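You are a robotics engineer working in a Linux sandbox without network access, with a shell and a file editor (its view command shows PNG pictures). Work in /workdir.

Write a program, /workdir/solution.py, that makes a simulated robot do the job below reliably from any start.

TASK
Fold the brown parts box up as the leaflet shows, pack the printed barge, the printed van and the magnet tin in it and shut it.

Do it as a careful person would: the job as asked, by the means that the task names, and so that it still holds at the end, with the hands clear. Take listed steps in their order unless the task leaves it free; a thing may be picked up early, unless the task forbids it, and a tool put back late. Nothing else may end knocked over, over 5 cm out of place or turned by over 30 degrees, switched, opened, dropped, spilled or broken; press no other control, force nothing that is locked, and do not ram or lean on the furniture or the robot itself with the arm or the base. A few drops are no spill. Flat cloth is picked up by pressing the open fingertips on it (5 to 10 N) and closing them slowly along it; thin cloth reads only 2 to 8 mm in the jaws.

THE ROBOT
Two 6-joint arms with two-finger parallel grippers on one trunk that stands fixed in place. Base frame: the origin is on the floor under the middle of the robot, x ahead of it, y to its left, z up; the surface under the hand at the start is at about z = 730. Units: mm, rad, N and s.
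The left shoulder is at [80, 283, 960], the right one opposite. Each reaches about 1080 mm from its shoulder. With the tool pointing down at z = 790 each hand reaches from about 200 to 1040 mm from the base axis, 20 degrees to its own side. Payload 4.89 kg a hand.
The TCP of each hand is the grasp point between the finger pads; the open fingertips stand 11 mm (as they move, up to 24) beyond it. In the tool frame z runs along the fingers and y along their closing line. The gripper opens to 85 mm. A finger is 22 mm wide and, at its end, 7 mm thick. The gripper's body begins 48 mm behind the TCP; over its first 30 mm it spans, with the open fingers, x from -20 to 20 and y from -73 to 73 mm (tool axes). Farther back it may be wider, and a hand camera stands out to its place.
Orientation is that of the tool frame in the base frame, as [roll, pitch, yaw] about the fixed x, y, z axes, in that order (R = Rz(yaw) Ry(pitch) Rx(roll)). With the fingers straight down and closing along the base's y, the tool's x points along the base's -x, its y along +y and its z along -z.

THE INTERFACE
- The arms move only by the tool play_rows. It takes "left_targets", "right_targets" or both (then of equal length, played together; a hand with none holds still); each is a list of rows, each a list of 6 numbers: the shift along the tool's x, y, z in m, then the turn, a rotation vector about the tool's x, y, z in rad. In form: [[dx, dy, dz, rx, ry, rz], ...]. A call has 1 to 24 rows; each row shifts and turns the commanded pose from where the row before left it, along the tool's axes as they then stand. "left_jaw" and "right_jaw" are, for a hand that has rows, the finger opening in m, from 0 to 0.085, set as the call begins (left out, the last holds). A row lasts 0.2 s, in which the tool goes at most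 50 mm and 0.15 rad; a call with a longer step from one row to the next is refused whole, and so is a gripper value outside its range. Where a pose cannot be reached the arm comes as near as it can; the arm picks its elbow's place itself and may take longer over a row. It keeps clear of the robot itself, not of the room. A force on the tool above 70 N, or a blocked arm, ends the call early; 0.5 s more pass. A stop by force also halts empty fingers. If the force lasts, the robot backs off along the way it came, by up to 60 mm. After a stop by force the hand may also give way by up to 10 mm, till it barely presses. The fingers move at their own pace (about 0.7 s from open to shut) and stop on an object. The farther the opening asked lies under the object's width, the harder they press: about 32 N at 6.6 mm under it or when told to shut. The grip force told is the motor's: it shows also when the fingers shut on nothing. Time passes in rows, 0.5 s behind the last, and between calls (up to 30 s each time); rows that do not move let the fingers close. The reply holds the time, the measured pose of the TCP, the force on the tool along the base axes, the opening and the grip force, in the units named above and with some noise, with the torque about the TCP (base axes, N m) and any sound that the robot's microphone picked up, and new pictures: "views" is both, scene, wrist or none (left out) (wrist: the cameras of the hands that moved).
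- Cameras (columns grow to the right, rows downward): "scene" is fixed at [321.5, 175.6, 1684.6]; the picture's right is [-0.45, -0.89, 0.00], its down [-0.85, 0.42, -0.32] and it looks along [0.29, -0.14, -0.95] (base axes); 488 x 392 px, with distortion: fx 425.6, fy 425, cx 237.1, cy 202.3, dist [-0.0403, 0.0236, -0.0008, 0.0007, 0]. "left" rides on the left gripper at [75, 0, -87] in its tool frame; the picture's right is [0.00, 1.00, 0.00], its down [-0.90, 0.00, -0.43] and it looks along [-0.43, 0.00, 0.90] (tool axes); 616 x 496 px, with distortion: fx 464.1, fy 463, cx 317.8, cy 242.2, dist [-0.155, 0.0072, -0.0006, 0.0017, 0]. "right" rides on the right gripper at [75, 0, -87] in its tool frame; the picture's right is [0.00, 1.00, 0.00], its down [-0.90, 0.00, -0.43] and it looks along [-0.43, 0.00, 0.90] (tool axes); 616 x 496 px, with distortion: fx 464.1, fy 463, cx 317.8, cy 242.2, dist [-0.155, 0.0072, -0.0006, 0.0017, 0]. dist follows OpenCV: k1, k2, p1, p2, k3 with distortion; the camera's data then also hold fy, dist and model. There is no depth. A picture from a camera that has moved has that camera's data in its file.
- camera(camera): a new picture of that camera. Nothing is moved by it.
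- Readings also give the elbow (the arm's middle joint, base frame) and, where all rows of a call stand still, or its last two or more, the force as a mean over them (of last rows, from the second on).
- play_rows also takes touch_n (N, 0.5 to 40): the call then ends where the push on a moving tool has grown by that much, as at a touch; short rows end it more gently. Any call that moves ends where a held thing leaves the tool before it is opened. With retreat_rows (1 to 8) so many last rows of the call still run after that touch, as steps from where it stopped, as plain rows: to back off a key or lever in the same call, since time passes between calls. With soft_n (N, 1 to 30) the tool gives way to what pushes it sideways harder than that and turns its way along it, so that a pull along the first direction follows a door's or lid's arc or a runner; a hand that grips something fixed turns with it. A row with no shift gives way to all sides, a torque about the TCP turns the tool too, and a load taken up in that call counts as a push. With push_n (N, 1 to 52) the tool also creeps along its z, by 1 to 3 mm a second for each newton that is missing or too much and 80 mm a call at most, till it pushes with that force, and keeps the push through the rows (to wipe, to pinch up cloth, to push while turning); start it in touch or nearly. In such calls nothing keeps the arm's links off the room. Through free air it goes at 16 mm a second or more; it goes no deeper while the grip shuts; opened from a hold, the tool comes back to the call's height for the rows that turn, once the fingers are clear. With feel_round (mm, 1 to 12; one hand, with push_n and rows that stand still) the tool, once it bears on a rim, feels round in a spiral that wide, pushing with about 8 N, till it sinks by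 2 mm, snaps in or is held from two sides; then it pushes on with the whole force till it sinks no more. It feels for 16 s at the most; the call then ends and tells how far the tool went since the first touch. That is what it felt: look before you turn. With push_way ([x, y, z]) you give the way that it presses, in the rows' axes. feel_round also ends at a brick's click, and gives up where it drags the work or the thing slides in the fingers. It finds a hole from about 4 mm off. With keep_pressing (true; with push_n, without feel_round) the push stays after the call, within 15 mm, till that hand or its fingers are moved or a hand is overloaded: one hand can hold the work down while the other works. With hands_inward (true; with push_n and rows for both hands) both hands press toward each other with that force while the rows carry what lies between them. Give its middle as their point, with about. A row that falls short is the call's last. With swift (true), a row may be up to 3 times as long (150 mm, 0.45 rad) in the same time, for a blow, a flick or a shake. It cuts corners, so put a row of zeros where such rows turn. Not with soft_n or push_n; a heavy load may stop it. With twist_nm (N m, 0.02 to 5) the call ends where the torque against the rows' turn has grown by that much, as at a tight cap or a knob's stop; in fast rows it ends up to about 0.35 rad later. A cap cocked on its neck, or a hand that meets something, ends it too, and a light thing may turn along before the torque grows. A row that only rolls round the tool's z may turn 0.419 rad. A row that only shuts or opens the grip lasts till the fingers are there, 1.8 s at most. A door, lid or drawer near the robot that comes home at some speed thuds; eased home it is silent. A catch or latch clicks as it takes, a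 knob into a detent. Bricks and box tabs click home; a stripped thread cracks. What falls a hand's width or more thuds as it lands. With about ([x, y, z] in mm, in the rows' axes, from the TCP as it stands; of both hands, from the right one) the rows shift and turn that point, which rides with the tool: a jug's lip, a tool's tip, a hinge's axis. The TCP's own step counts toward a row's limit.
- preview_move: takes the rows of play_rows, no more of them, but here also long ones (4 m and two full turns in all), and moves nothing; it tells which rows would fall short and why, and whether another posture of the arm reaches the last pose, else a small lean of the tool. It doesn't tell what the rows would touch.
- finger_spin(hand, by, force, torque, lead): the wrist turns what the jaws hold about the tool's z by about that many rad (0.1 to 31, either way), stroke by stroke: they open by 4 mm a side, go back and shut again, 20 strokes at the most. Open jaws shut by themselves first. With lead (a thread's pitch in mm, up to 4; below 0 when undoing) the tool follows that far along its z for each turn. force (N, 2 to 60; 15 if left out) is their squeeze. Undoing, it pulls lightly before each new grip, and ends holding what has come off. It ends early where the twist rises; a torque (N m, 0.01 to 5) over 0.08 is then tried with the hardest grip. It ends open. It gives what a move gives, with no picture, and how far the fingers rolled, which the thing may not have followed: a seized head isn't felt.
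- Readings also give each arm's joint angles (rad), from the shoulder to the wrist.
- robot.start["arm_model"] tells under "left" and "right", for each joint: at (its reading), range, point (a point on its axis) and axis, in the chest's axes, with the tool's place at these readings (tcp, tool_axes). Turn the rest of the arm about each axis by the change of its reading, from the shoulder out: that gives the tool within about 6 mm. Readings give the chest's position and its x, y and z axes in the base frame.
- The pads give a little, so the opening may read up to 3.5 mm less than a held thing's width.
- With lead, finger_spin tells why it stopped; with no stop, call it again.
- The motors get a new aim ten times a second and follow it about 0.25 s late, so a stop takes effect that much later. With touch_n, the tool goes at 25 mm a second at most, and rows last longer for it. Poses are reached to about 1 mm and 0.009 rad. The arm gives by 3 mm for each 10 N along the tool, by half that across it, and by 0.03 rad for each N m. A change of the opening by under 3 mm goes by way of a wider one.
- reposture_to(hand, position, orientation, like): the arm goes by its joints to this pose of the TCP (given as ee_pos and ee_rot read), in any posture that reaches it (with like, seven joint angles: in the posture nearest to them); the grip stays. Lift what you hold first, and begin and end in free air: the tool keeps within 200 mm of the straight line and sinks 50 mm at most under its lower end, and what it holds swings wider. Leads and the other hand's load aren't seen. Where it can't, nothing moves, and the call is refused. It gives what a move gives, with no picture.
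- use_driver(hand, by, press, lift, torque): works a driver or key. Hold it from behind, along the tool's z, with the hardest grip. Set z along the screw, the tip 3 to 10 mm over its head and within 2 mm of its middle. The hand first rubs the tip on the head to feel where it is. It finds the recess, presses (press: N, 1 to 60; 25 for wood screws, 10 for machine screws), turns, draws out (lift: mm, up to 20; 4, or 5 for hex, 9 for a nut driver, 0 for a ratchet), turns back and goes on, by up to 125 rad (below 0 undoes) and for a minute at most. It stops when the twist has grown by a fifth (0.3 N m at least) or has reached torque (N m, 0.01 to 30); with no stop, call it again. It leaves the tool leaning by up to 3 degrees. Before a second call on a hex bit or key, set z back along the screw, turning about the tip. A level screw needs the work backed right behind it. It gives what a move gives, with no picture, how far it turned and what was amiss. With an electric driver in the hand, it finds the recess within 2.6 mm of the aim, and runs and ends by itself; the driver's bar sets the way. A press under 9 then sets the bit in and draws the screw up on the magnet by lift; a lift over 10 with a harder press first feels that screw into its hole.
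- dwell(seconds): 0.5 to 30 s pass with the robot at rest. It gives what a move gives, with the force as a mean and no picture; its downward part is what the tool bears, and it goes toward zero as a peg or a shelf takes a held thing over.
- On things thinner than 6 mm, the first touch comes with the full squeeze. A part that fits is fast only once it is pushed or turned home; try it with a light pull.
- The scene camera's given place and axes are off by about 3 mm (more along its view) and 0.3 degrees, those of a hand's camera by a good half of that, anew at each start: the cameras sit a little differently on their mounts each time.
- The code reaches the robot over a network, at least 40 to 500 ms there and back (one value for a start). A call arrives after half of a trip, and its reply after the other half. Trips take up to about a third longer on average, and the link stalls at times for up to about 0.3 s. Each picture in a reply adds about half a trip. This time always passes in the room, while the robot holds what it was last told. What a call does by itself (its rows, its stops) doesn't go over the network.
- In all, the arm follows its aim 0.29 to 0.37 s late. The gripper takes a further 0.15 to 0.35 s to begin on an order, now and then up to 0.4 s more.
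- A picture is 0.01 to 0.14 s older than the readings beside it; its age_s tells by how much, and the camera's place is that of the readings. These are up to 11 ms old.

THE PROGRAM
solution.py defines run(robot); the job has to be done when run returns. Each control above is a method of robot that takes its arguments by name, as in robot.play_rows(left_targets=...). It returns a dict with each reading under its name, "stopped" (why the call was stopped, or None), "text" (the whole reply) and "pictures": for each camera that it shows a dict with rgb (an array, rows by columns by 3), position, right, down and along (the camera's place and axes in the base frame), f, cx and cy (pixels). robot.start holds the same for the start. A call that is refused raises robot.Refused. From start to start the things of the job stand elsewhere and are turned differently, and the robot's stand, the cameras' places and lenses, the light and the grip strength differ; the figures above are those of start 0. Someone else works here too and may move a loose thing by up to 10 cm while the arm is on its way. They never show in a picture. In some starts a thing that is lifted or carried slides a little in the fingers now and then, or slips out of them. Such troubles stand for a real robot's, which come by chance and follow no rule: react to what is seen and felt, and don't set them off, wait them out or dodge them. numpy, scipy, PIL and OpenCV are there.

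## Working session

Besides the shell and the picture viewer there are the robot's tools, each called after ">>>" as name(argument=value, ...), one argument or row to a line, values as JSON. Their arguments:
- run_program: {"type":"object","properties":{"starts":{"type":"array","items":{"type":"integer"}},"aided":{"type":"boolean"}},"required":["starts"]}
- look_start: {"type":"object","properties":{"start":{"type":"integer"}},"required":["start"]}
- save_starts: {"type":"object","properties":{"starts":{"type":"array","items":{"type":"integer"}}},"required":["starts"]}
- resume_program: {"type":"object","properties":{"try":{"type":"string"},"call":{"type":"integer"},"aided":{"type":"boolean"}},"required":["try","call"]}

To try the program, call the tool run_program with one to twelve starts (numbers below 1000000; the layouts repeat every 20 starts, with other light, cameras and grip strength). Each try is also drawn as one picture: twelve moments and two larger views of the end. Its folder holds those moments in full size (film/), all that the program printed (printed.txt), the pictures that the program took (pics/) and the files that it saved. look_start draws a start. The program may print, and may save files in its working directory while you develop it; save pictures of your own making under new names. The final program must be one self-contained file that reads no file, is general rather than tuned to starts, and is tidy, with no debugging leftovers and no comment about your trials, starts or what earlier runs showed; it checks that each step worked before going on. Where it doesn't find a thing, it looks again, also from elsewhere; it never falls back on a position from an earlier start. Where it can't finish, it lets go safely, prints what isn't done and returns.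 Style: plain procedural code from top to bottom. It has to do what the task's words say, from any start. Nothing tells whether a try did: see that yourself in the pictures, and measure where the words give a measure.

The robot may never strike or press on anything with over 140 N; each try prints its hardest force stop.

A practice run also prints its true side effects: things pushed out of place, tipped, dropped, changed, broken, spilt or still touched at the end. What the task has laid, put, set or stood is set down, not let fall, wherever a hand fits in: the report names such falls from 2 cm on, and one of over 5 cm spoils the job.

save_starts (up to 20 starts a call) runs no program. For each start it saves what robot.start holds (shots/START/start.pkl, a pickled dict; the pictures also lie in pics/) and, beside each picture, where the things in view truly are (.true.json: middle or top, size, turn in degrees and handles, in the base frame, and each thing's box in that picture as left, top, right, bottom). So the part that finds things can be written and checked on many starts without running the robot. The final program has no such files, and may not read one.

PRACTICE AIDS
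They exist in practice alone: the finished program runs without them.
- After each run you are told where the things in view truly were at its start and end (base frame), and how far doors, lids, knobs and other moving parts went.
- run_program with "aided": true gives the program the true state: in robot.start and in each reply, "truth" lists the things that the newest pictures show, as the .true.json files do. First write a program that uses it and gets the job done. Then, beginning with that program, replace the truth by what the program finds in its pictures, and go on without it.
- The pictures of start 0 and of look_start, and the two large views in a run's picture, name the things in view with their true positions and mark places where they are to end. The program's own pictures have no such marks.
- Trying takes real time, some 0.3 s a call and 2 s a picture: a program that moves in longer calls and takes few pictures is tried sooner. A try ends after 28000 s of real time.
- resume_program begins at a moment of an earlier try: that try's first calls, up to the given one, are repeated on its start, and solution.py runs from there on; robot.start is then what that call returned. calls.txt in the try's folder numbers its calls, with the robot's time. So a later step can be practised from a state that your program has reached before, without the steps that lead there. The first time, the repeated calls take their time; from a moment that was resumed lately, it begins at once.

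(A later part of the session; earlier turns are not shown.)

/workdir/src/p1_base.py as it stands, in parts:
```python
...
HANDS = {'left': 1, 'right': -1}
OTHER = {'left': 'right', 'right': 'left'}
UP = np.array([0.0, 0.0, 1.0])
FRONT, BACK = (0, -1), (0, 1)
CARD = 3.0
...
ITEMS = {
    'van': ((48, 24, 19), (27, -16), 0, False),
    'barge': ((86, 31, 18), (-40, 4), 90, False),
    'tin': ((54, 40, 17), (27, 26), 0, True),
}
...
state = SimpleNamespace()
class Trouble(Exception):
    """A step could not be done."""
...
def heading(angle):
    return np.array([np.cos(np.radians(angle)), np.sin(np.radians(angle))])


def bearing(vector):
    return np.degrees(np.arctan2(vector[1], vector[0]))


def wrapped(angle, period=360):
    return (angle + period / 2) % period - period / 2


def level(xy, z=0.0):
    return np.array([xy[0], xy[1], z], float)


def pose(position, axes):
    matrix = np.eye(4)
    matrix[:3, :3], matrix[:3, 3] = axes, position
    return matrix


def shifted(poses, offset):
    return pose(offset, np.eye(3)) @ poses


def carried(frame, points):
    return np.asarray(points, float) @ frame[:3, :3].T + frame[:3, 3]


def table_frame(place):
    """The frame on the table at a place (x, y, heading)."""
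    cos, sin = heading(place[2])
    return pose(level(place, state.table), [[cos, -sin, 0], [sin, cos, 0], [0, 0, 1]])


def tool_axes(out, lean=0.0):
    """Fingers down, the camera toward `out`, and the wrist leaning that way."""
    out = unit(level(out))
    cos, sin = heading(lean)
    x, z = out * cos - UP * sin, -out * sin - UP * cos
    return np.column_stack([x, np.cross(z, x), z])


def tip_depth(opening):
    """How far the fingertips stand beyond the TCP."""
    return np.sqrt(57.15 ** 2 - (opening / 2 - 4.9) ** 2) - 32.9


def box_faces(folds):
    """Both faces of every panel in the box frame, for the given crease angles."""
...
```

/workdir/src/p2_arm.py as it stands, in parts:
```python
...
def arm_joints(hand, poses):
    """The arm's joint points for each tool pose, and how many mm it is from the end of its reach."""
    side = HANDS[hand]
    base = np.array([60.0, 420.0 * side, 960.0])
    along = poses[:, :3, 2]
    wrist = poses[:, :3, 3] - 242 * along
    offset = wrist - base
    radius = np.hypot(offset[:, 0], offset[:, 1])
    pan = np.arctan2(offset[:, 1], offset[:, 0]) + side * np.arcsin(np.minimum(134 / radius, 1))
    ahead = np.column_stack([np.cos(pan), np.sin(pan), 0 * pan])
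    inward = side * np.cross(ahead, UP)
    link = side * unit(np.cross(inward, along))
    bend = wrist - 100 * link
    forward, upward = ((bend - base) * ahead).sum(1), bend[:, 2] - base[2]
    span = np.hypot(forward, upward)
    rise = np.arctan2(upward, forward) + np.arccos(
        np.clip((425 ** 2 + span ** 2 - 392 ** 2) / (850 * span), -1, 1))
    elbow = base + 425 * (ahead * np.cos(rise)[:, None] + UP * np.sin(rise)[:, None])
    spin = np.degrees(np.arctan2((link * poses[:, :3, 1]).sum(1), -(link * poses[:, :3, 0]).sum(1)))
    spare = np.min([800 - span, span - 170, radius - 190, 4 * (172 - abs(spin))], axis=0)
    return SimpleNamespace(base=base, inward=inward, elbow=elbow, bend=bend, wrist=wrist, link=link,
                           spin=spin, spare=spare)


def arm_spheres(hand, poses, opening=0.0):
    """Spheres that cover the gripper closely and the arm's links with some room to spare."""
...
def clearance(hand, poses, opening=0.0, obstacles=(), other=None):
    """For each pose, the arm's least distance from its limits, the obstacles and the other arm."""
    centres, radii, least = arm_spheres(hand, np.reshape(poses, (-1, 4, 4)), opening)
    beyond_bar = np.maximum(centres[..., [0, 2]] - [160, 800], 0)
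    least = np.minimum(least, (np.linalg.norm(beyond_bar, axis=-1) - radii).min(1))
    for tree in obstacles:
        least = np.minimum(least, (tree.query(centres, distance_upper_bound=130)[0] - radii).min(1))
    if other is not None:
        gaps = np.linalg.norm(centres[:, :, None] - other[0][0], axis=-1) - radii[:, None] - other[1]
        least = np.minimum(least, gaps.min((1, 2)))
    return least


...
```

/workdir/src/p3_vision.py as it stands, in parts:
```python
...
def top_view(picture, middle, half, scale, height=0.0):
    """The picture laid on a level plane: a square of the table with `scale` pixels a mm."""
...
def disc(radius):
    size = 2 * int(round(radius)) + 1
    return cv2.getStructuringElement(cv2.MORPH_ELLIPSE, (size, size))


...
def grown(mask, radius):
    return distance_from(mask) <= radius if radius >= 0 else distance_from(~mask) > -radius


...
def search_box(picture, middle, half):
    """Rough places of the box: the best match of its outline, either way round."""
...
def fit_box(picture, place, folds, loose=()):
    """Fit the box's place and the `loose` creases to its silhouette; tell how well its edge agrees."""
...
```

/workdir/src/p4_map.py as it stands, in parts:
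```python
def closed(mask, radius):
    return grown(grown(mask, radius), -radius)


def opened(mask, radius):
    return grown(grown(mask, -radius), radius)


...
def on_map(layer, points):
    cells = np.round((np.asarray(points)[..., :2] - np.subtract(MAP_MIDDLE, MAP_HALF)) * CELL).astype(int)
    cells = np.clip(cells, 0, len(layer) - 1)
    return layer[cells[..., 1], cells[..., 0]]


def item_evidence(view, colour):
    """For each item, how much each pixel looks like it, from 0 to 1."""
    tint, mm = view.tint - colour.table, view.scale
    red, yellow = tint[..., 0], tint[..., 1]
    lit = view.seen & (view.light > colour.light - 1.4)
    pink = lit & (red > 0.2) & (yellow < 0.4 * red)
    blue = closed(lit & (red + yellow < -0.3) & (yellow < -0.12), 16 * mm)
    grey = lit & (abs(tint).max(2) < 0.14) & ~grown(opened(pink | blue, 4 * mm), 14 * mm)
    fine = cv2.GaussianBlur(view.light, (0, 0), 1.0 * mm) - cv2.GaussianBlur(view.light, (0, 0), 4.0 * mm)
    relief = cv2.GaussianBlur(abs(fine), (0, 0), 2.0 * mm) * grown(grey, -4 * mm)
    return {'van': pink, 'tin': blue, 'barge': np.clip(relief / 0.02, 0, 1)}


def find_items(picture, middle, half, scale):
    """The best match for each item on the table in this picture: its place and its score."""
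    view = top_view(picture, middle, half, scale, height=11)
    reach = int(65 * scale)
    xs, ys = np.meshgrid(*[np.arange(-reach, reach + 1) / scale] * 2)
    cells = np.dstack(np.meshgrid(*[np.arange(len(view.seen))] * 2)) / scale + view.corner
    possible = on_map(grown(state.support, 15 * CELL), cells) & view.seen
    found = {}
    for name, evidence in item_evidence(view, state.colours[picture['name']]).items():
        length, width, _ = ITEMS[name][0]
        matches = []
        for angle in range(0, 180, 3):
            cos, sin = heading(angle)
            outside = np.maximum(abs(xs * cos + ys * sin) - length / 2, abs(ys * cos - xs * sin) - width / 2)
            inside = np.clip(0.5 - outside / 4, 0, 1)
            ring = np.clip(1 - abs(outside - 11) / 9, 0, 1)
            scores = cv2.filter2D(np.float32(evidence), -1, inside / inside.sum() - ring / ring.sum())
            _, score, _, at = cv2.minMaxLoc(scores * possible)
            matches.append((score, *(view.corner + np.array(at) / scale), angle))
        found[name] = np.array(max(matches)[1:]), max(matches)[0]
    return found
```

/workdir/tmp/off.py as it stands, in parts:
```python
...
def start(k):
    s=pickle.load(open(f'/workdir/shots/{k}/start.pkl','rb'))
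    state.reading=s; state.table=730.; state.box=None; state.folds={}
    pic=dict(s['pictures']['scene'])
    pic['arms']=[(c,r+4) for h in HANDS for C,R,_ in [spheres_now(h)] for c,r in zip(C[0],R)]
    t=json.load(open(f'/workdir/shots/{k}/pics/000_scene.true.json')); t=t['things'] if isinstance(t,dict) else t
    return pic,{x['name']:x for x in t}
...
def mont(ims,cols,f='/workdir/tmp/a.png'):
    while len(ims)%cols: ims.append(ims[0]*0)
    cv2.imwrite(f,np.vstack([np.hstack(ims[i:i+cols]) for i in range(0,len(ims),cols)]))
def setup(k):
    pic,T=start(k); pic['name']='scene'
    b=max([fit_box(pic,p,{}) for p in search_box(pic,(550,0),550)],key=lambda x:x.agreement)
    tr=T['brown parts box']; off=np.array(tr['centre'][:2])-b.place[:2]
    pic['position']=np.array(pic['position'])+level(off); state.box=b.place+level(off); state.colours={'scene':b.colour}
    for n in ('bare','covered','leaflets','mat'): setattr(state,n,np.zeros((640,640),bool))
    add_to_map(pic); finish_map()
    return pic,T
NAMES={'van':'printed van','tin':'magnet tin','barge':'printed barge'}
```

View /workdir/tmp/a.png

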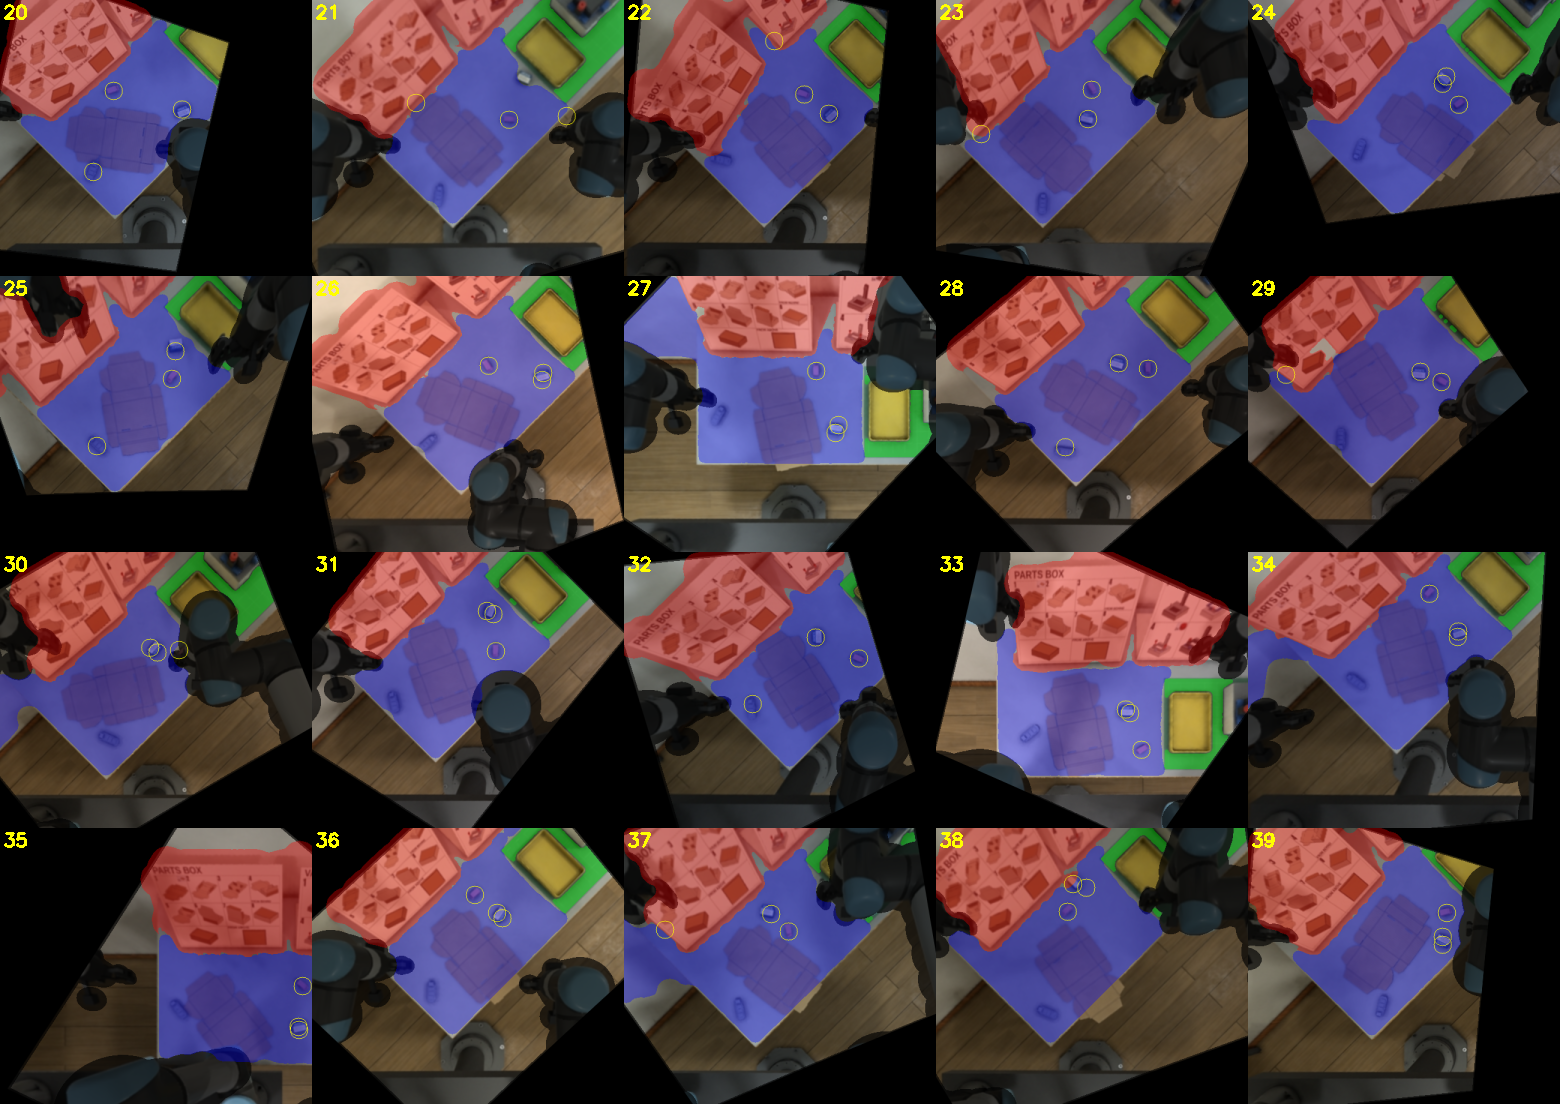

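```bash
cd /workdir; cat > tmp/t3.py <<'E'
exec(open('/workdir/tmp/off.py').read())
rows=[]; acc={n:[] for n in NAMES}
for k in range(40):
    pic,T=start(k); pic['name']='scene'
    b=max([fit_box(pic,p,{}) for p in search_box(pic,(550,0),550)],key=lambda x:x.agreement)
    pic['position']=np.array(pic['position'])+level(np.array(T['brown parts box']['centre'][:2])-b.place[:2])
    for n in NAMES:
        tr=T.get(NAMES[n])
        if not tr: continue
        v=top_view(pic,tr['centre'],80,1.0,11)
        M=cv2.getRotationMatrix2D((80,80),tr['yaw'],1)
        a=cv2.warpAffine(np.dstack([v.light,v.tint-b.colour.table]),M,(160,160))[35:125,15:145]
        a[...,0]-=np.median(np.r_[a[:6,:,0],a[-6:,:,0]])
        acc[n].append(a)
ims=[]
for n in ('tin','barge'):
    A=np.array(acc[n]); m=np.median(A,0)
    for ch,g in ((0,200),(1,300),(2,300)):
        ims+=[np.uint8(np.clip(128+g*x[...,ch],0,255)) for x in [m]+list(A[20:29])]
    print(n); print(np.int32(m[15:78:4,15:120:5,0]*100))
    if n=='tin': print(np.int32(m[21:72:4,30:105:5,1:].sum(2)*100))
mont(ims,10)
E
python3 tmp/t3.py
```

```text
tin
[[  0  -2  -3  -5 -10 -14 -18 -21 -23 -25 -26 -25 -24 -20 -17 -12  -7  -4  -1   0   0]
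 [  0  -2  -5  -9 -14 -22 -29 -33 -35 -37 -39 -38 -36 -33 -27 -18 -11  -6  -3  -1   0]
 [ -1  -3  -7 -13 -23 -37 -43 -49 -51 -53 -52 -52 -48 -46 -41 -28 -16  -9  -6  -2   0]
 [ -1  -4  -9 -17 -31 -32 -14 -13 -15 -15 -14 -13 -15 -13 -15 -23 -24 -12  -7  -2   0]
 [ -2  -6 -13 -22 -38  -8  22  23  23  23  23  24  24  28  28   2 -28 -15  -9  -4  -1]
 [ -2  -8 -14 -27 -44  -2  25  22  22  23  20  23  24  29  32  11 -31 -19 -10  -4  -1]
 [ -2  -8 -17 -30 -44  -2  25  21  22  22  21  23  24  27  31  11 -32 -21 -13  -5  -1]
 [ -2  -7 -17 -30 -45  -4  25  22  23  23  22  23  26  30  32  10 -36 -22 -13  -6  -1]
 [ -1  -8 -17 -30 -46 -14  24  22  23  23  23  23  26  30  30   0 -34 -24 -13  -6  -2]
 [ -1  -7 -15 -26 -42 -36   2   6   5   6   5   6   6   7   4 -15 -35 -22 -13  -5  -1]
 [  0  -6 -13 -22 -40 -51 -27  -4  -2  -4  -4  -3 -13  -9 -22 -45 -33 -19 -12  -5  -1]
 [  0  -4 -10 -18 -35 -55 -37  -4  -3  -6  -5  -4 -15 -12 -32 -50 -30 -15  -9  -3  -1]
 [  0  -3  -8 -14 -26 -46 -43 -28 -28 -27 -25 -26 -27 -26 -40 -42 -23 -12  -6  -2   0]
 [  0  -1  -5 -10 -16 -28 -39 -42 -44 -45 -47 -43 -41 -38 -36 -28 -14  -8  -4  -1   0]
 [  0   0  -2  -6  -9 -17 -25 -29 -31 -33 -33 -32 -29 -27 -24 -16 -10  -5  -2   0   0]
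 [  1   0   0  -2  -5 -10 -13 -16 -20 -21 -21 -21 -19 -17 -13  -8  -5  -4  -1   0   0]]
[[  0   0  -2  -3  -3  -4  -4  -4  -4  -4  -4  -3  -2   0   0]
 [  0  -1  -5  -7  -6  -6  -7  -7  -9  -9  -9  -7  -5  -2   0]
 [  0  -2  -2   1   1   1   1   1   1   0   0   0  -2  -3   0]
 [  0  -1   1   6   7   7   8   8   8   7   7   5   1  -2   0]
 [  0  -1   2   7   9   9   9   9   9   9   9   7   3  -2   0]
 [  0  -3   2   7   9   9   9   9   9   9   8   7   3  -2   0]
 [  0  -3   0   5   7   7   7   7   8   7   7   5   0  -3   0]
 [  0  -5  -8  -1   0   0   0   0   0   0   0  -1  -5  -5   0]
 [  0  -8 -26 -20 -14 -13 -12 -13 -13 -15 -15 -18 -22  -8   0]
 [  0 -10 -34 -34 -19 -18 -19 -19 -18 -24 -25 -34 -35  -9   0]
 [  0  -7 -31 -35 -23 -21 -22 -21 -22 -25 -26 -36 -31  -8   0]
 [  0  -3 -15 -22 -21 -20 -20 -20 -20 -20 -20 -23 -17  -4   0]
 [  0   0  -3  -6  -7  -7  -7  -7  -8  -7  -7  -7  -4   0   0]]
barge
[[ -1  -2  -4  -7  -8  -8 -10  -9  -9  -9  -9  -9  -9  -9  -9  -8  -6  -4  -2  -1   0]
 [ -3  -5  -7 -11 -13 -15 -15 -15 -15 -15 -16 -16 -16 -15 -15 -14 -11  -9  -6  -4  -1]
 [ -5  -8 -12 -16 -20 -23 -24 -23 -24 -24 -25 -25 -24 -24 -23 -21 -19 -14 -10  -6  -4]
 [ -7 -12 -20 -27 -31 -33 -34 -34 -33 -34 -34 -33 -32 -31 -31 -30 -25 -21 -15 -10  -6]
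 [-10 -18 -29 -37 -37 -34 -33 -30 -29 -28 -29 -28 -29 -27 -28 -25 -22 -21 -19 -15  -8]
 [-15 -25 -34 -32 -32 -33 -32 -25 -23 -24 -24 -21 -22 -24 -22 -20 -18 -17 -20 -18 -11]
 [-18 -33 -36 -19 -20 -32 -36 -22 -18 -22 -22 -17 -18 -24 -17 -14 -15 -16 -18 -22 -12]
 [-19 -39 -42 -14 -14 -32 -42 -22 -17 -22 -23 -15 -17 -24 -15 -13 -15 -16 -16 -25 -13]
 [-19 -42 -37 -15 -15 -31 -39 -23 -16 -21 -23 -15 -16 -25 -17 -13 -16 -16 -16 -23 -12]
 [-18 -39 -39 -22 -21 -33 -35 -22 -18 -22 -23 -17 -17 -24 -18 -15 -16 -16 -17 -23 -11]
 [-16 -33 -43 -38 -36 -34 -32 -25 -24 -24 -25 -22 -23 -25 -22 -20 -18 -18 -20 -19 -10]
 [-14 -24 -38 -43 -39 -36 -33 -32 -31 -30 -31 -30 -29 -30 -28 -27 -25 -23 -22 -14  -7]
 [-11 -17 -28 -37 -41 -40 -41 -41 -41 -40 -42 -39 -41 -42 -39 -35 -32 -23 -17  -9  -5]
 [ -8 -12 -18 -23 -29 -32 -32 -33 -33 -33 -33 -33 -32 -31 -30 -27 -22 -17 -10  -5  -2]
 [ -5  -8 -12 -14 -18 -20 -21 -22 -22 -22 -22 -22 -21 -20 -19 -18 -14 -11  -6  -3  -1]
 [ -2  -5  -7  -9 -11 -13 -13 -14 -14 -15 -15 -14 -13 -13 -13 -12  -9  -7  -3  -1   1]]
```

View /workdir/tmp/a.png

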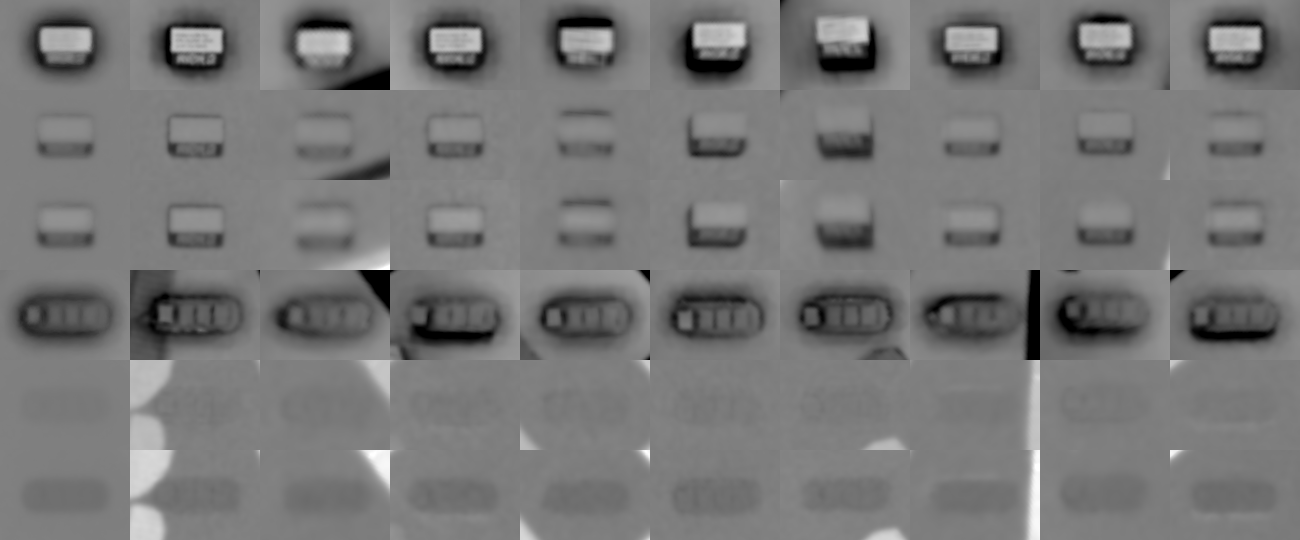

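```bash
cd /workdir; python3 - <<'E'
s=open('src/p4_map.py').read()
a=s.index('def item_evidence'); b=s.index('def find_items')
s=s[:a]+'''def item_evidence(view, colour):
    """For each item, how much each pixel looks like it, from 0 to 1.

    The van is pink, the tin blue with a white label, and the barge a bluer grey than the table.
    """
    tint, light, mm = view.tint - colour.table, view.light - colour.light, view.scale
    red, yellow = tint[..., 0], tint[..., 1]
    lit = view.seen & (light > -1.5)
    pink = lit & (red > 0.2) & (yellow < 0.4 * red)
    blue = opened(lit & (red + yellow < -0.19) & (yellow < -0.09), 1.5 * mm)
    grey = lit & (abs(tint).max(2) < 0.14)
    label = grey & (light - cv2.morphologyEx(light, cv2.MORPH_OPEN, disc(20 * mm)) > 0.3)
    tin = closed(blue | (opened(label, 8 * mm) & grown(blue, 28 * mm)), 16 * mm)
    cold = np.clip(-cv2.GaussianBlur(red + yellow, (0, 0), 1.0 * mm) / 0.065, -0.5, 1.3)
    return {'van': pink, 'tin': tin, 'barge': cold * (grey & (light > -0.8) & ~grown(tin, 8 * mm))}


'''+s[b:]
open('src/p4_map.py','w').write(s)
E
cat > tmp/t4.py <<'E'
exec(open('/workdir/tmp/off.py').read())
for k in range(40):
    pic,T=setup(k)
    F=find_items(pic,state.box,560,0.5); s=''
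    for n,(p,sc) in F.items():
        tr=T.get(NAMES[n])
        s+=' %s %.2f '%(n,sc)+('(%.0f,%.0f)'%(np.linalg.norm(p[:2]-tr['centre'][:2]),wrapped(p[2]-tr['yaw'],180)) if tr else 'hidden')
    print(k,s,end=' |' if k%2==0 else '\n')
E
python3 tmp/t4.py
```

```text
0  van 0.96 (3,-2) tin 0.91 (1,1) barge 0.85 (5,-3) |1  van 0.77 (5,7) tin 0.86 (4,-2) barge 1.01 (5,2)
2  van 0.97 (2,-4) tin 0.21 (31,-64) barge 0.99 (2,1) |3  van 0.96 (1,-2) tin 0.81 (3,-1) barge 0.81 (3,-3)
4  van 0.97 (1,-1) tin 0.94 (1,2) barge 0.48 (40,6) |5  van 0.96 (1,-1) tin 0.94 (1,1) barge 1.01 (3,1)
6  van 0.97 (3,0) tin 0.82 (1,4) barge 0.97 (5,0) |7  van 0.98 (1,0) tin 0.97 (2,0) barge 0.44 (686,-63)
8  van 0.99 (1,-1) tin 0.81 (1,-1) barge 0.98 (2,1) |9  van 0.96 (3,3) tin 0.93 (3,0) barge 0.98 (1,1)
10  van 0.97 (1,1) tin 0.95 (1,-2) barge 0.94 (1,0) |11  van 0.98 (2,1) tin 0.90 (2,4) barge 0.93 (4,1)
12  van 0.97 (1,0) tin 0.88 (2,1) barge 0.86 (1,0) |13  van 0.95 (3,0) tin 0.95 (3,1) barge 0.94 (1,-2)
14  van 0.98 (3,5) tin 0.95 (0,2) barge 1.02 (2,2) |15  van 0.00 (242,68) tin 0.93 (1,0) barge 0.99 (1,-6)
16  van 0.97 (3,4) tin 0.95 (2,-1) barge 0.95 (2,-2) |17  van 0.98 (1,-4) tin 0.95 (1,-1) barge 0.98 (1,0)
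18  van 0.97 (3,2) tin 0.96 (4,2) barge 1.01 (2,2) |19  van 0.95 (2,-1) tin 0.94 (1,1) barge 0.95 (1,1)
20  van 0.97 (2,-2) tin 0.93 (2,1) barge 0.96 (3,0) |21  van 0.94 (2,1) tin 0.58 (8,-2) barge 0.98 (2,-1)
22  van 0.97 (1,-1) tin 0.92 (2,-1) barge 1.04 (2,-2) |23  van 0.98 (3,-5) tin 0.91 (3,-1) barge 0.93 (3,0)
24  van 0.96 (2,-1) tin 0.99 (1,-1) barge 0.95 (1,0) |25  van 0.98 (3,2) tin 0.82 (7,-32) barge 0.98 (0,1)
26  van 0.97 (3,3) tin 0.87 (4,1) barge 0.96 (3,0) |27  van 0.95 (2,0) tin 0.94 (1,-3) barge 0.92 (3,-3)
28  van 0.98 (1,-1) tin 0.89 (1,-1) barge 0.93 (3,1) |29  van 0.98 (3,0) tin 0.91 (1,0) barge 0.97 (1,-2)
30  van 0.00 (20,-44) tin 0.95 (1,1) barge 0.95 (1,0) |31  van 0.96 (0,1) tin 0.92 (4,-2) barge 0.95 (2,-2)
32  van 0.97 (1,0) tin 0.93 (2,1) barge 0.97 (1,0) |33  van 0.94 (1,0) tin 0.97 (1,1) barge 0.90 (1,1)
34  van 0.97 (3,2) tin 0.91 (3,-1) barge 0.91 (2,-1) |35  van 0.98 (1,-4) tin 0.90 (1,0) barge 0.91 (3,-6)
36  van 0.97 (4,4) tin 0.94 (3,-1) barge 0.89 (2,-2) |37  van 0.96 (4,-1) tin 0.94 (3,-4) barge 0.97 (3,0)
38  van 0.97 (5,5) tin 0.90 (4,2) barge 0.94 (2,-1) |39  van 0.98 (2,-1) tin 0.96 (4,-2) barge 0.95 (5,1)
```

```bash
cd /workdir; sed -i 's/ - 32.9$/ - 32.05/' src/p1_base.py
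cat > src/p5_paths.py <<'E'
# ------------------------------------------------------------------- tool paths in the box frame

FLOOR_EDGE = 61.5
WALL = 45.0
LID = 114.6


def fingers(crease, out, point, lean=0.0, corner=-1):
    """Shut fingers, narrow side to the box, with the tip's inner (-1) or outer (+1) corner at a
    point given as (outward, upward) from a crease."""
    axes = tool_axes(out, lean)
    where = level(crease, CARD / 2) + level(out) * point[0] + UP * point[1]
    return pose(where - axes @ (10 * corner, 0, 23), axes)


def at_front(point, lean, corner=-1):
    return fingers((0, -FLOOR_EDGE), FRONT, point, lean, corner)


def at_back(point, lean, corner=-1):
    return fingers((0, FLOOR_EDGE), BACK, point, lean, corner)


def behind(angle, distance):
    """Where the tip's corner is when it bears on the outer face of a panel raised to this angle."""
    return distance * heading(angle) - 2.5 * heading(angle + 90)


def on_lid(wall, lid, distance):
    return WALL * heading(wall) + behind(wall + lid, distance)


def on_inner_wall(wall, top, inner, distance=34):
    return WALL * heading(wall) + 6.7 * heading(wall + top) + behind(wall + top + inner, distance)


def sweep_path(crease, out, length, top, lean=20, depth=11):
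    """Get under a panel that stands off the table, and fold it over to `top`."""
    path = []
    for angle in np.linspace(15, top, int((top - 15) / 7) + 2):
        tilt = max(0, min(np.interp(angle, [25, 60], [min(10, lean), lean]), 174 - angle))
        if angle < 90 - tilt:
            point = (length * heading(angle) - 1.5 * heading(angle + 90)
                     - depth * heading(90 - tilt) + heading(-tilt))
        else:
            point = behind(angle, length - depth)
        lowest = 20 * np.sin(np.radians(tilt)) + 3.5
        if angle < 57 and point[1] < lowest:
            point = point + (lowest - point[1]) * np.array([np.tan(np.radians(tilt)), 1])
        path.append(fingers(crease, out, point, tilt))
    return np.array([shifted(path[0], level(out) * 8)] + path)


def ear_path(side, end, side_angle):
    """Swing an ear of a raised side inward, far enough that it springs back to square."""
    axes = tool_axes((side, 0), 10)
    crease = np.array([side * (81.5 + 26 / np.tan(np.radians(side_angle))), end * 58.5, 16])
    tip = np.array([(a * x, b * y, 0) for x, y in ((11, 6.5), (7, 12)) for a in (1, -1) for b in (1, -1)])
    path = []
    for angle in np.linspace(-35, 162, 22):
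        cos, sin = heading(angle)
        along, normal = np.array([-side * sin, end * cos, 0]), np.array([-side * cos, -end * sin, 0])
        where = crease + 38 * along - normal * (1.5 + (tip @ axes.T @ normal).max())
        path.append(pose(where - 24 * axes[:, 2], axes))
    return np.array(path)


def jaws_at_front(reach, rise, lean, opening, way):
    """Open jaws astride the front wall, with the outer pad's tip at (reach, rise) from its crease."""
    along = level((0, np.sin(np.radians(lean))), -np.cos(np.radians(lean)))
    point = np.array([reach, rise]) + heading(180 - lean) * opening / 2 + heading(90 - lean) * tip_depth(opening)
    axes = np.column_stack([(way, 0, 0), np.cross(along, (way, 0, 0)), along])
    return pose((0, -FLOOR_EDGE - point[0], CARD / 2 + point[1]), axes)


def holding(tip, out, lean=30):
    axes = tool_axes(out, lean)
    return pose(np.array(tip, float) - 24 * axes[:, 2], axes)


def holds_at(point, away):
    """Ways to pin the flat card at a point, leaning more or less away from the other hand."""
    return np.array([holding(level(point, CARD + 5), heading(bearing(away) + turn))
                     for turn in (0, 30, -30, 60, -60)])


OVER_INNER_WALL = np.array(
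    [at_front(point, 10) for point in ((98, 11), (90, 11), (84, 20), (75, 33), (58, 51), (38, 64),
                                       (16, 71), (-10, 70), (-33, 63))] + [at_front((-42, 57), 10, 1)])
CREASE_INNER_WALL = np.array(
    [at_front(on_inner_wall(*angles), 5, 1)
     for angles in ((92, 70, 18), (86, 82, 20), (82, 90, 25), (84, 90, 40), (86, 90, 55), (88, 90, 70))])
LEAVE_INNER_WALL = np.array(
    [at_front(on_inner_wall(*angles), 5, 1)
     for angles in ((86, 90, 55), (84, 80, 40), (80, 60, 35), (60, 45, 25), (40, 35, 15))])
GATHER = ((30, 38, 54), (29, 20, 45), (25, 5, 37), (21, 0, 28), (16, 0, 24), (8, 0, 24))
WALL_HOLD = holding((0, -62, 49.5), FRONT, 45)
RAISE_BACK_WALL = np.array(
    [at_back(on_lid(*place), lean) for place, lean in (
        ((0, 62, 112), 0), ((0, 64, 106), 15), ((0, 68, 95), 30), ((0, 70, 50), 38), ((0, 72, 20), 40),
        ((5, 65, 20), 40), ((20, 52, 24), 38), ((40, 45, 30), 34), ((60, 42, 36), 30), ((80, 42, 43), 30),
        ((92, 44, 50), 30))])
BRING_LID = np.array(
    [at_back(on_lid(*place), 30) for place in (
        (35, 30, 25), (45, 35, 25), (55, 42, 25), (65, 48, 25), (75, 52, 25), (86, 54, 27), (89, 56, 40),
        (89, 57, 62))])
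TUCK_FLAP = np.array([at_front((-FLOOR_EDGE - y, z - CARD / 2), 6)
                      for y, z in ((-85, 84), (-72, 82), (-66, 75), (-58, 64), (-49, 53))])
LOWER_LID = np.array([at_back(on_lid(89, lid, 42), 30, 1) for lid in (63, 69, 75, 81)])
PRESS_LID = np.array([at_back(on_lid(89, lid, distance), 30, 1) for lid, distance in ((87, 44), (92, 50))])


def step(out, holds, paths, footing, hand_ways=((),)):
    """What the planner needs to know of a step: the way out, the holder's choices, the worker's
    path with its choices, and the points where the worker needs the table."""
    return SimpleNamespace(out=out, holds=holds, footing=footing,
                           poses=np.concatenate([[*path[::3], path[-1]] for path in paths]),
                           ways=[np.reshape(way, (-1, 4, 4)) for way in hand_ways])


def side_step(side):
    crease, out = (81.5 * side, 0), (side, 0)
    paths = [[fingers(crease, out, (WALL + 6, 0))], sweep_path(crease, out, WALL, 152),
             ear_path(side, -1, 78), ear_path(side, 1, 78)]
    return step(out, holds_at((-18 * side, 0), (-side, 0)), paths, [(145 * side, 0)])


def wing_step(side):
    crease, out = (77 * side, 176), (side, 0)
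    paths = [[fingers(crease, out, (43.5, 0))], sweep_path(crease, out, 37.5, 170, depth=9)]
    return step(out, holds_at((-14 * side, 162), (-side, 0)), paths, [(133 * side, 176)])


STEPS = {
    'right side': side_step(1),
    'left side': side_step(-1),
    'front': step(FRONT, holds_at((0, 30), BACK),
                  [[at_front((100, 0), 0)], OVER_INNER_WALL, CREASE_INNER_WALL], [(0, -170)],
                  [[jaws_at_front(*place, way) for place in ((45, 22, 45, 75), (1, 30, 38, 54), (1, 8, 0, 24))]
                   for way in (1, -1)]),
    'right wing': wing_step(1),
    'left wing': wing_step(-1),
    'lid': step(BACK, WALL_HOLD[None],
                [[at_back((206, 0), 0)], [at_back((214, 5), 0)], RAISE_BACK_WALL, BRING_LID, PRESS_LID],
                [(0, 275)]),
}


E
cat > src/p6_plan.py <<'E'
# ------------------------------------------------------------------------------------ planning

def face_points(corners, spacing):
    """Points spread over a flat convex face."""
    rim = np.concatenate([np.linspace(a, b, int(np.linalg.norm(b - a) / spacing) + 2)
                          for a, b in zip(corners, np.roll(corners, 1, 0))])
    middle = corners.mean(0)
    rings = int(np.linalg.norm(corners - middle, axis=1).max() / spacing) + 2
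    return np.linspace(rim, middle[None], rings).reshape(-1, 3)


def box_points(folds, spacing=14):
    return np.concatenate([face_points(faces[1], spacing) for faces in box_faces(folds).values()])


def item_points(name, place):
    length, width, height = ITEMS[name][0]
    corners = np.array([(1, 1, 2), (1, -1, 2), (-1, -1, 2), (-1, 1, 2)]) * (length, width, height) / 2
    return carried(table_frame(place), face_points(corners, 10))


def cast(name, place):
    """The best worker, hold and way for a step with the box at this place, and the room they leave."""
    task, frame = STEPS[name], table_frame(place)
    options = []
    for worker in HANDS:
        holder = OTHER[worker]
        for index, hold in enumerate(frame @ task.holds):
            room = clearance(holder, hold, 0, [state.scenery])[0]
            pinned = arm_spheres(holder, hold[None])
            room = min(room, clearance(worker, frame @ task.poses, 0, [state.scenery], pinned).min())
            for way, poses in zip((1, -1), task.ways):
                left = min([room, *clearance(worker, frame @ poses, 50, [state.scenery], pinned)])
                options.append((min(left, 25) - 0.5 * index, left, worker, index, way))
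    _, room, worker, index, way = max(options)
    return SimpleNamespace(room=room, worker=worker, holder=OTHER[worker], hold=task.holds[index], way=way)


def keep_out(names, place):
    """Where no item may lie while the box is brought to this place and these steps are done there."""
    low = []
    for name in names:
        centres, radii, _ = arm_spheres('left', STEPS[name].poses)
        centres, radii = centres[:, :13], np.tile(radii[:13], (len(centres), 1))
        low.append(centres[centres[..., 2] - radii < 24])
    points = [carried(table_frame(place), np.concatenate(low))]
    if np.any(place != state.box):
        card = box_points(state.folds)
        points += [carried(table_frame(between), card) for between in np.linspace(state.box, place, 12)]
    return cKDTree(np.concatenate(points)[:, :2])


def in_the_way(zone, name, place, margin=22):
    return zone.query(item_points(name, place)[:, :2])[0].min() < margin


def best_place(names):
    """The place, as near as may be, where the table and the arms allow these steps."""
    outline = np.concatenate([faces[0] for faces in box_faces(state.folds).values()])
    footing = np.array([level(point) for name in names for point in STEPS[name].footing]
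                       + [(x, y, 0) for x in (-75, 75) for y in (-55, 55)])
    grid = np.arange(-300, 301, 12)
    shifts = np.array([(x, y, turn) for x in grid for y in grid for turn in TURNS], float)
    options = []
    for turn in TURNS:
        places = state.box + shifts[shifts[:, 2] == turn]
        axes = table_frame(places[0])[:2, :2]
        room = on_map(state.room, places[:, None, :2] + footing[:, :2] @ axes.T).min(1)
        gap = on_map(state.gap, places[:, None, :2] + outline[:, :2] @ axes.T).min(1)
        travel = np.linalg.norm(places[:, :2] - state.box[:2], axis=1)
        cost = (0.2 * travel + 20 * (travel > 0) + 40 * (turn != 0) + 0.6 * abs(turn)
                + 4 * np.maximum(12 - room, 0) + 4 * np.maximum(12 - gap, 0))
        options += [(cost[i], tuple(places[i])) for i in np.flatnonzero((room > 0) & (gap > 0))]
    best = (np.inf, None)
    for cost, place in sorted(options)[:400]:
        if cost >= best[0]:
            break
        place = np.array(place)
        for name in names[::-1]:
            room = cast(name, place).room
            cost += np.inf if room < 0 else 4 * max(12 - room, 0)
            if cost >= best[0]:
                break
        else:
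            zone = keep_out(names, place)
            cost += 30 * sum(in_the_way(zone, *item) for item in state.items.items())
            best = min(best, (cost, place), key=lambda option: option[0])
    if best[1] is None:
        raise Trouble('there is no room on the table to go on')
    return best[1]


E
cat > tmp/t5.py <<'E'
exec(open('/workdir/tmp/off.py').read())
TURNS=eval(sys.argv[3])
A=['right side','left side','front']; C=['right wing','left wing','lid']
for k in range(int(sys.argv[1]),int(sys.argv[2])):
    pic,T=setup(k); t0=time.time()
    state.items={n:np.array([*T[m]['centre'][:2],T[m]['yaw']]) for n,m in NAMES.items() if m in T}
    s='%d %s'%(k,np.round(state.box))
    for names,folds in ((A,{}),(C,{'right side':88,'left side':88,'front wall':90,'wall top':90,'inner wall':90,'right front ear':90,'left front ear':90,'right back ear':90,'left back ear':90})):
        state.folds=folds
        try:
            p=best_place(names); z=keep_out(names,p)
            b=[n for n,q in state.items.items() if in_the_way(z,n,q)]
            for n in b: del state.items[n]
            s+=' | %s %s '%(np.round(p-state.box),''.join(n[0] for n in b))+' '.join('%s%.0f'%(c.worker[0],c.room) for c in [cast(n,p) for n in names]); state.box=p
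        except Trouble: s+=' | NONE '+' '.join('%s%.0f'%(c.worker[0],c.room) for c in [cast(n,state.box) for n in names])
    print(s,'%.0fs'%(time.time()-t0),flush=True)
E
python3 tmp/t5.py 20 40 "(0,)"
```

```text
20 [587.  86. 352.] | [-36.  24.   0.] b r18 l43 r8 | [-60. -60.   0.]  r12 l24 l53 11s
21 [558.  -9. 314.] | [-12. -12.   0.]  r43 l43 r8 | [-36. -36.   0.]  r26 l26 l14 1s
22 [553. -80. 312.] | [ 168. -108.    0.] vt r23 l29 r6 | [-96.   0.   0.]  r26 l26 l14 3s
23 [586. 196. 137.] | [-60. -84.   0.]  l43 r43 l8 | NONE l26 r26 r53 10s
24 [ 579. -155.  324.] | [48. 48.  0.]  r43 l43 r8 | [-36. -36.   0.]  r26 l26 l13 1s
25 [593.  63. 280.] | [0. 0. 0.]  r43 l43 r8 | [-12.   0.   0.]  r26 l26 l18 0s
26 [600. -71. 338.] | [-12. -12.   0.]  r43 l43 r8 | [ 12. -36.   0.]  r26 l26 l21 2s
27 [528. -57. 282.] | [36. 24.  0.]  r43 l43 r8 | [-48.   0.   0.]  r26 l26 l15 2s
28 [626. -57. 329.] | [-12.  36.   0.]  r43 l43 r8 | [-36. -12.   0.]  r17 l26 l13 1s
29 [735. 117. 123.] | [-72. -24.   0.]  l43 r24 l8 | [24. 24.  0.]  l26 r26 r15 5s
30 [593. 105.  13.] | [0. 0. 0.]  l36 r43 r8 | [ 24. -96.   0.]  l21 r26 l53 5s
31 [629.  71. 290.] | [-12. -12.   0.]  r43 l43 r8 | [-36. -24.   0.]  r26 l26 l18 1s
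32 [ 596. -115.  302.] | [-12. -12.   0.]  r43 l43 r8 | [-48. -24.   0.]  r26 l26 l16 1s
33 [403.  25. 281.] | [12.  0.  0.]  r43 l43 r8 | NONE r26 l26 r-22 3s
34 [711. -56. 286.] | [-36. -12.   0.]  r43 l43 r8 | [-96.  60.   0.]  r26 l26 l14 2s
35 [ 337. -354.  308.] | NONE r-9 l-59 l-37 | [36. 36.  0.] b r23 l26 r3 7s
36 [603. -90. 312.] | [36. 48.  0.]  r43 l43 r8 | [-48. -48.   0.]  r26 l26 l16 1s
37 [555. -34. 323.] | [24. 36.  0.] v r43 l43 r8 | [-36. -24.   0.]  r26 l26 l12 3s
38 [600.  47. 127.] | [0. 0. 0.]  l43 r43 l8 | NONE l26 r26 r53 1s
39 [726.  23.  54.] | [-72.  12.   0.] b l14 r43 r8 | [0. 0. 0.]  l26 r26 l39 18s
```

```bash
cd /workdir; python3 - <<'E'
s=open('src/p6_plan.py').read()
a=s.index('def keep_out')
s=s[:a]+'''def slide_path(place):
    """The places that the box passes on its way to this one, turning about the blank's middle."""
    ends = np.array([state.box, place])
    ends[:, :2] += [49 * heading(end[2] + 90) for end in ends]
    path = np.linspace(*ends, 9)
    path[:, :2] -= [49 * heading(between[2] + 90) for between in path]
    return path


def slide_holds(place):
    """Where the hands press to slide the box there: one hand will do unless it has to turn."""
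    frames = np.array([table_frame(between) for between in slide_path(place)])
    on_floor = [holding((0, -15, CARD + 2), heading(angle), 12) for angle in (-90, -45, -135, 0, 180)]
    on_lid_ = [holding((0, y, CARD + 2), heading(angle), 12) for y in (190, 135) for angle in (90, 45, 135, 0, 180)]
    for hand in sorted(HANDS, key=lambda hand: -HANDS[hand] * state.box[1]):
        for hold in on_floor:
            if clearance(hand, frames @ hold, 0, [state.scenery]).min() < 3:
                continue
            if place[2] == state.box[2]:
                return {hand: hold}
            for second in on_lid_:
                borne = on_map(state.room, (frames @ second)[:, :3, 3]).min() > 10
                if borne and all(
                        clearance(OTHER[hand], frame @ second, 0, [state.scenery],
                                  arm_spheres(hand, (frame @ hold)[None]))[0] > 3 for frame in frames[::2]):
                    return {hand: hold, OTHER[hand]: second}
    return None


def keep_out(names, place):
    """Where no item may lie while the box is brought to this place and these steps are done there."""
    low = []
    for name in names:
        centres, radii, _ = arm_spheres('left', STEPS[name].poses)
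        low.append(centres[centres[..., 2] - radii < 24])
    points = [carried(table_frame(place), np.concatenate(low))]
    if np.any(place != state.box):
        card = box_points(state.folds)
        points += [carried(table_frame(between), card) for between in slide_path(place)]
    return cKDTree(np.concatenate(points)[:, :2])


def in_the_way(zone, name, place, margin=20):
    return zone.query(item_points(name, place)[:, :2])[0].min() < margin


def best_place(names):
    """The place, as near as may be, where the table and the arms allow these steps."""
    outline = np.concatenate([faces[0] for faces in box_faces(state.folds).values()])
    footing = np.array([level(point) for name in names for point in STEPS[name].footing]
                       + [(x, y, 0) for x in (-75, 75) for y in (-55, 55)])
    shifts = np.mgrid[-300:301:15, -300:301:15].reshape(2, -1).T
    travel = np.linalg.norm(shifts, axis=1)
    options = []
    for turn in (0, 20, -20, 40, -40, 60, -60, 80, -80):
        frame = table_frame(state.box + (0, 0, turn))
        room = on_map(state.room, shifts[:, None] + carried(frame, footing)[:, :2]).min(1)
        gap = on_map(state.gap, shifts[:, None] + carried(frame, outline)[:, :2]).min(1)
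        cost = (0.2 * travel + 20 * ((travel > 0) | (turn != 0)) + 25 * (turn != 0) + 0.5 * abs(turn)
                + 4 * np.maximum(12 - room, 0) + 4 * np.maximum(12 - gap, 0))
        options += [(cost[i], *shifts[i], turn) for i in np.flatnonzero((room > 0) & (gap > 0))]
    least, best = np.inf, None
    for cost, *change in sorted(options)[:1500]:
        if cost >= least:
            break
        place = state.box + change
        gaps = [on_map(state.gap, carried(table_frame(between), outline)).min() for between in slide_path(place)]
        cost += np.inf if min(gaps) < min(gaps[0], 5) else 0
        for name in names[::-1]:
            if cost < least:
                room = cast(name, place).room
                cost += np.inf if room < 0 else 6 * max(7 - room, 0)
        if cost < least:
            zone = keep_out(names, place)
            cost += 30 * sum(in_the_way(zone, *item) for item in state.items.items())
        if cost < least and (not any(change) or slide_holds(place)):
            least, best = cost, place
    if best is None:
        raise Trouble('there is no room on the table to go on')
    return best


'''
open('src/p6_plan.py','w').write(s)
s=open('src/p2_arm.py').read()
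s=s.replace("distance_upper_bound=130)[0] - radii).min(1))","distance_upper_bound=130)[0] - radii).min(1) - 4)").replace("span - 170","span - 140")
open('src/p2_arm.py','w').write(s)
E
(python3 tmp/t5.py 20 30 0 > tmp/o1 & python3 tmp/t5.py 30 40 0 > tmp/o2; wait); cat tmp/o1 tmp/o2
```

```text
20 [587.  86. 352.] | [-30.  30.   0.] b r10 l43 r8 | [-60. -60.   0.]  r4 l26 l53 7s
21 [558.  -9. 314.] | [0. 0. 0.]  r43 l43 r8 | [-60. -30.   0.]  r26 l26 l7 1s
22 [553. -80. 312.] | [-90.  75. -40.]  r43 l39 r8 | [  0. -15.   0.]  r24 l11 l45 4s
23 [586. 196. 137.] | [-60. -90.   0.]  l43 r43 l8 | [-15. 120.  40.]  r26 r26 r53 7s
24 [ 579. -155.  324.] | [45. 60.  0.]  r43 l43 r8 | [-15. -60.   0.]  r26 l26 l8 1s
25 [593.  63. 280.] | [0. 0. 0.]  r43 l43 r8 | [0. 0. 0.]  r26 l26 l6 0s
26 [600. -71. 338.] | [  0. -15.   0.]  r43 l43 r8 | [  0. -30.   0.]  r26 l26 l15 1s
27 [528. -57. 282.] | [30. 15. 20.]  r43 l43 r8 | [0. 0. 0.]  r26 l26 l13 1s
28 [626. -57. 329.] | [-15.  30.   0.]  r43 l43 r8 | [-30. -15.   0.]  r19 l26 l12 0s
29 [735. 117. 123.] | [-75. -30.   0.]  l43 r30 l8 | [30. 30.  0.]  l26 r26 r9 1s
30 [593. 105.  13.] | [0. 0. 0.]  l32 r43 r8 | [ 15. -90.   0.]  l20 r26 l53 3s
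31 [629.  71. 290.] | [-15. -15.   0.]  r43 l43 r8 | [-30. -15.   0.]  r26 l26 l9 0s
32 [ 596. -115.  302.] | [-15. -15.   0.]  r43 l43 r8 | [-45. -15.   0.]  r26 l26 l9 0s
33 [403.  25. 281.] | [15.  0.  0.]  r43 l43 r8 | [-15.   0.  20.]  r26 l26 l6 1s
34 [711. -56. 286.] | [-15. -15.   0.]  r43 l43 r6 | [-120.   45.    0.]  r26 l26 l9 1s
35 [ 337. -354.  308.] | [ 60. 150.  40.] b l24 l7 r8 | [   0. -120.    0.]  r19 r26 l53 60s
36 [603. -90. 312.] | [45. 30.  0.]  r43 l43 r8 | [-45. -45.   0.]  r26 l26 l14 0s
37 [555. -34. 323.] | [30. 30.  0.] v r43 l43 r8 | [-30. -30.   0.]  r26 l26 l7 29s
38 [600.  47. 127.] | [0. 0. 0.]  l43 r43 l8 | [60. 60. 40.]  l26 r26 r28 1s
39 [726.  23.  54.] | [-75.  15.   0.] b l10 r43 r8 | [0. 0. 0.]  l26 r26 l41 12s
```

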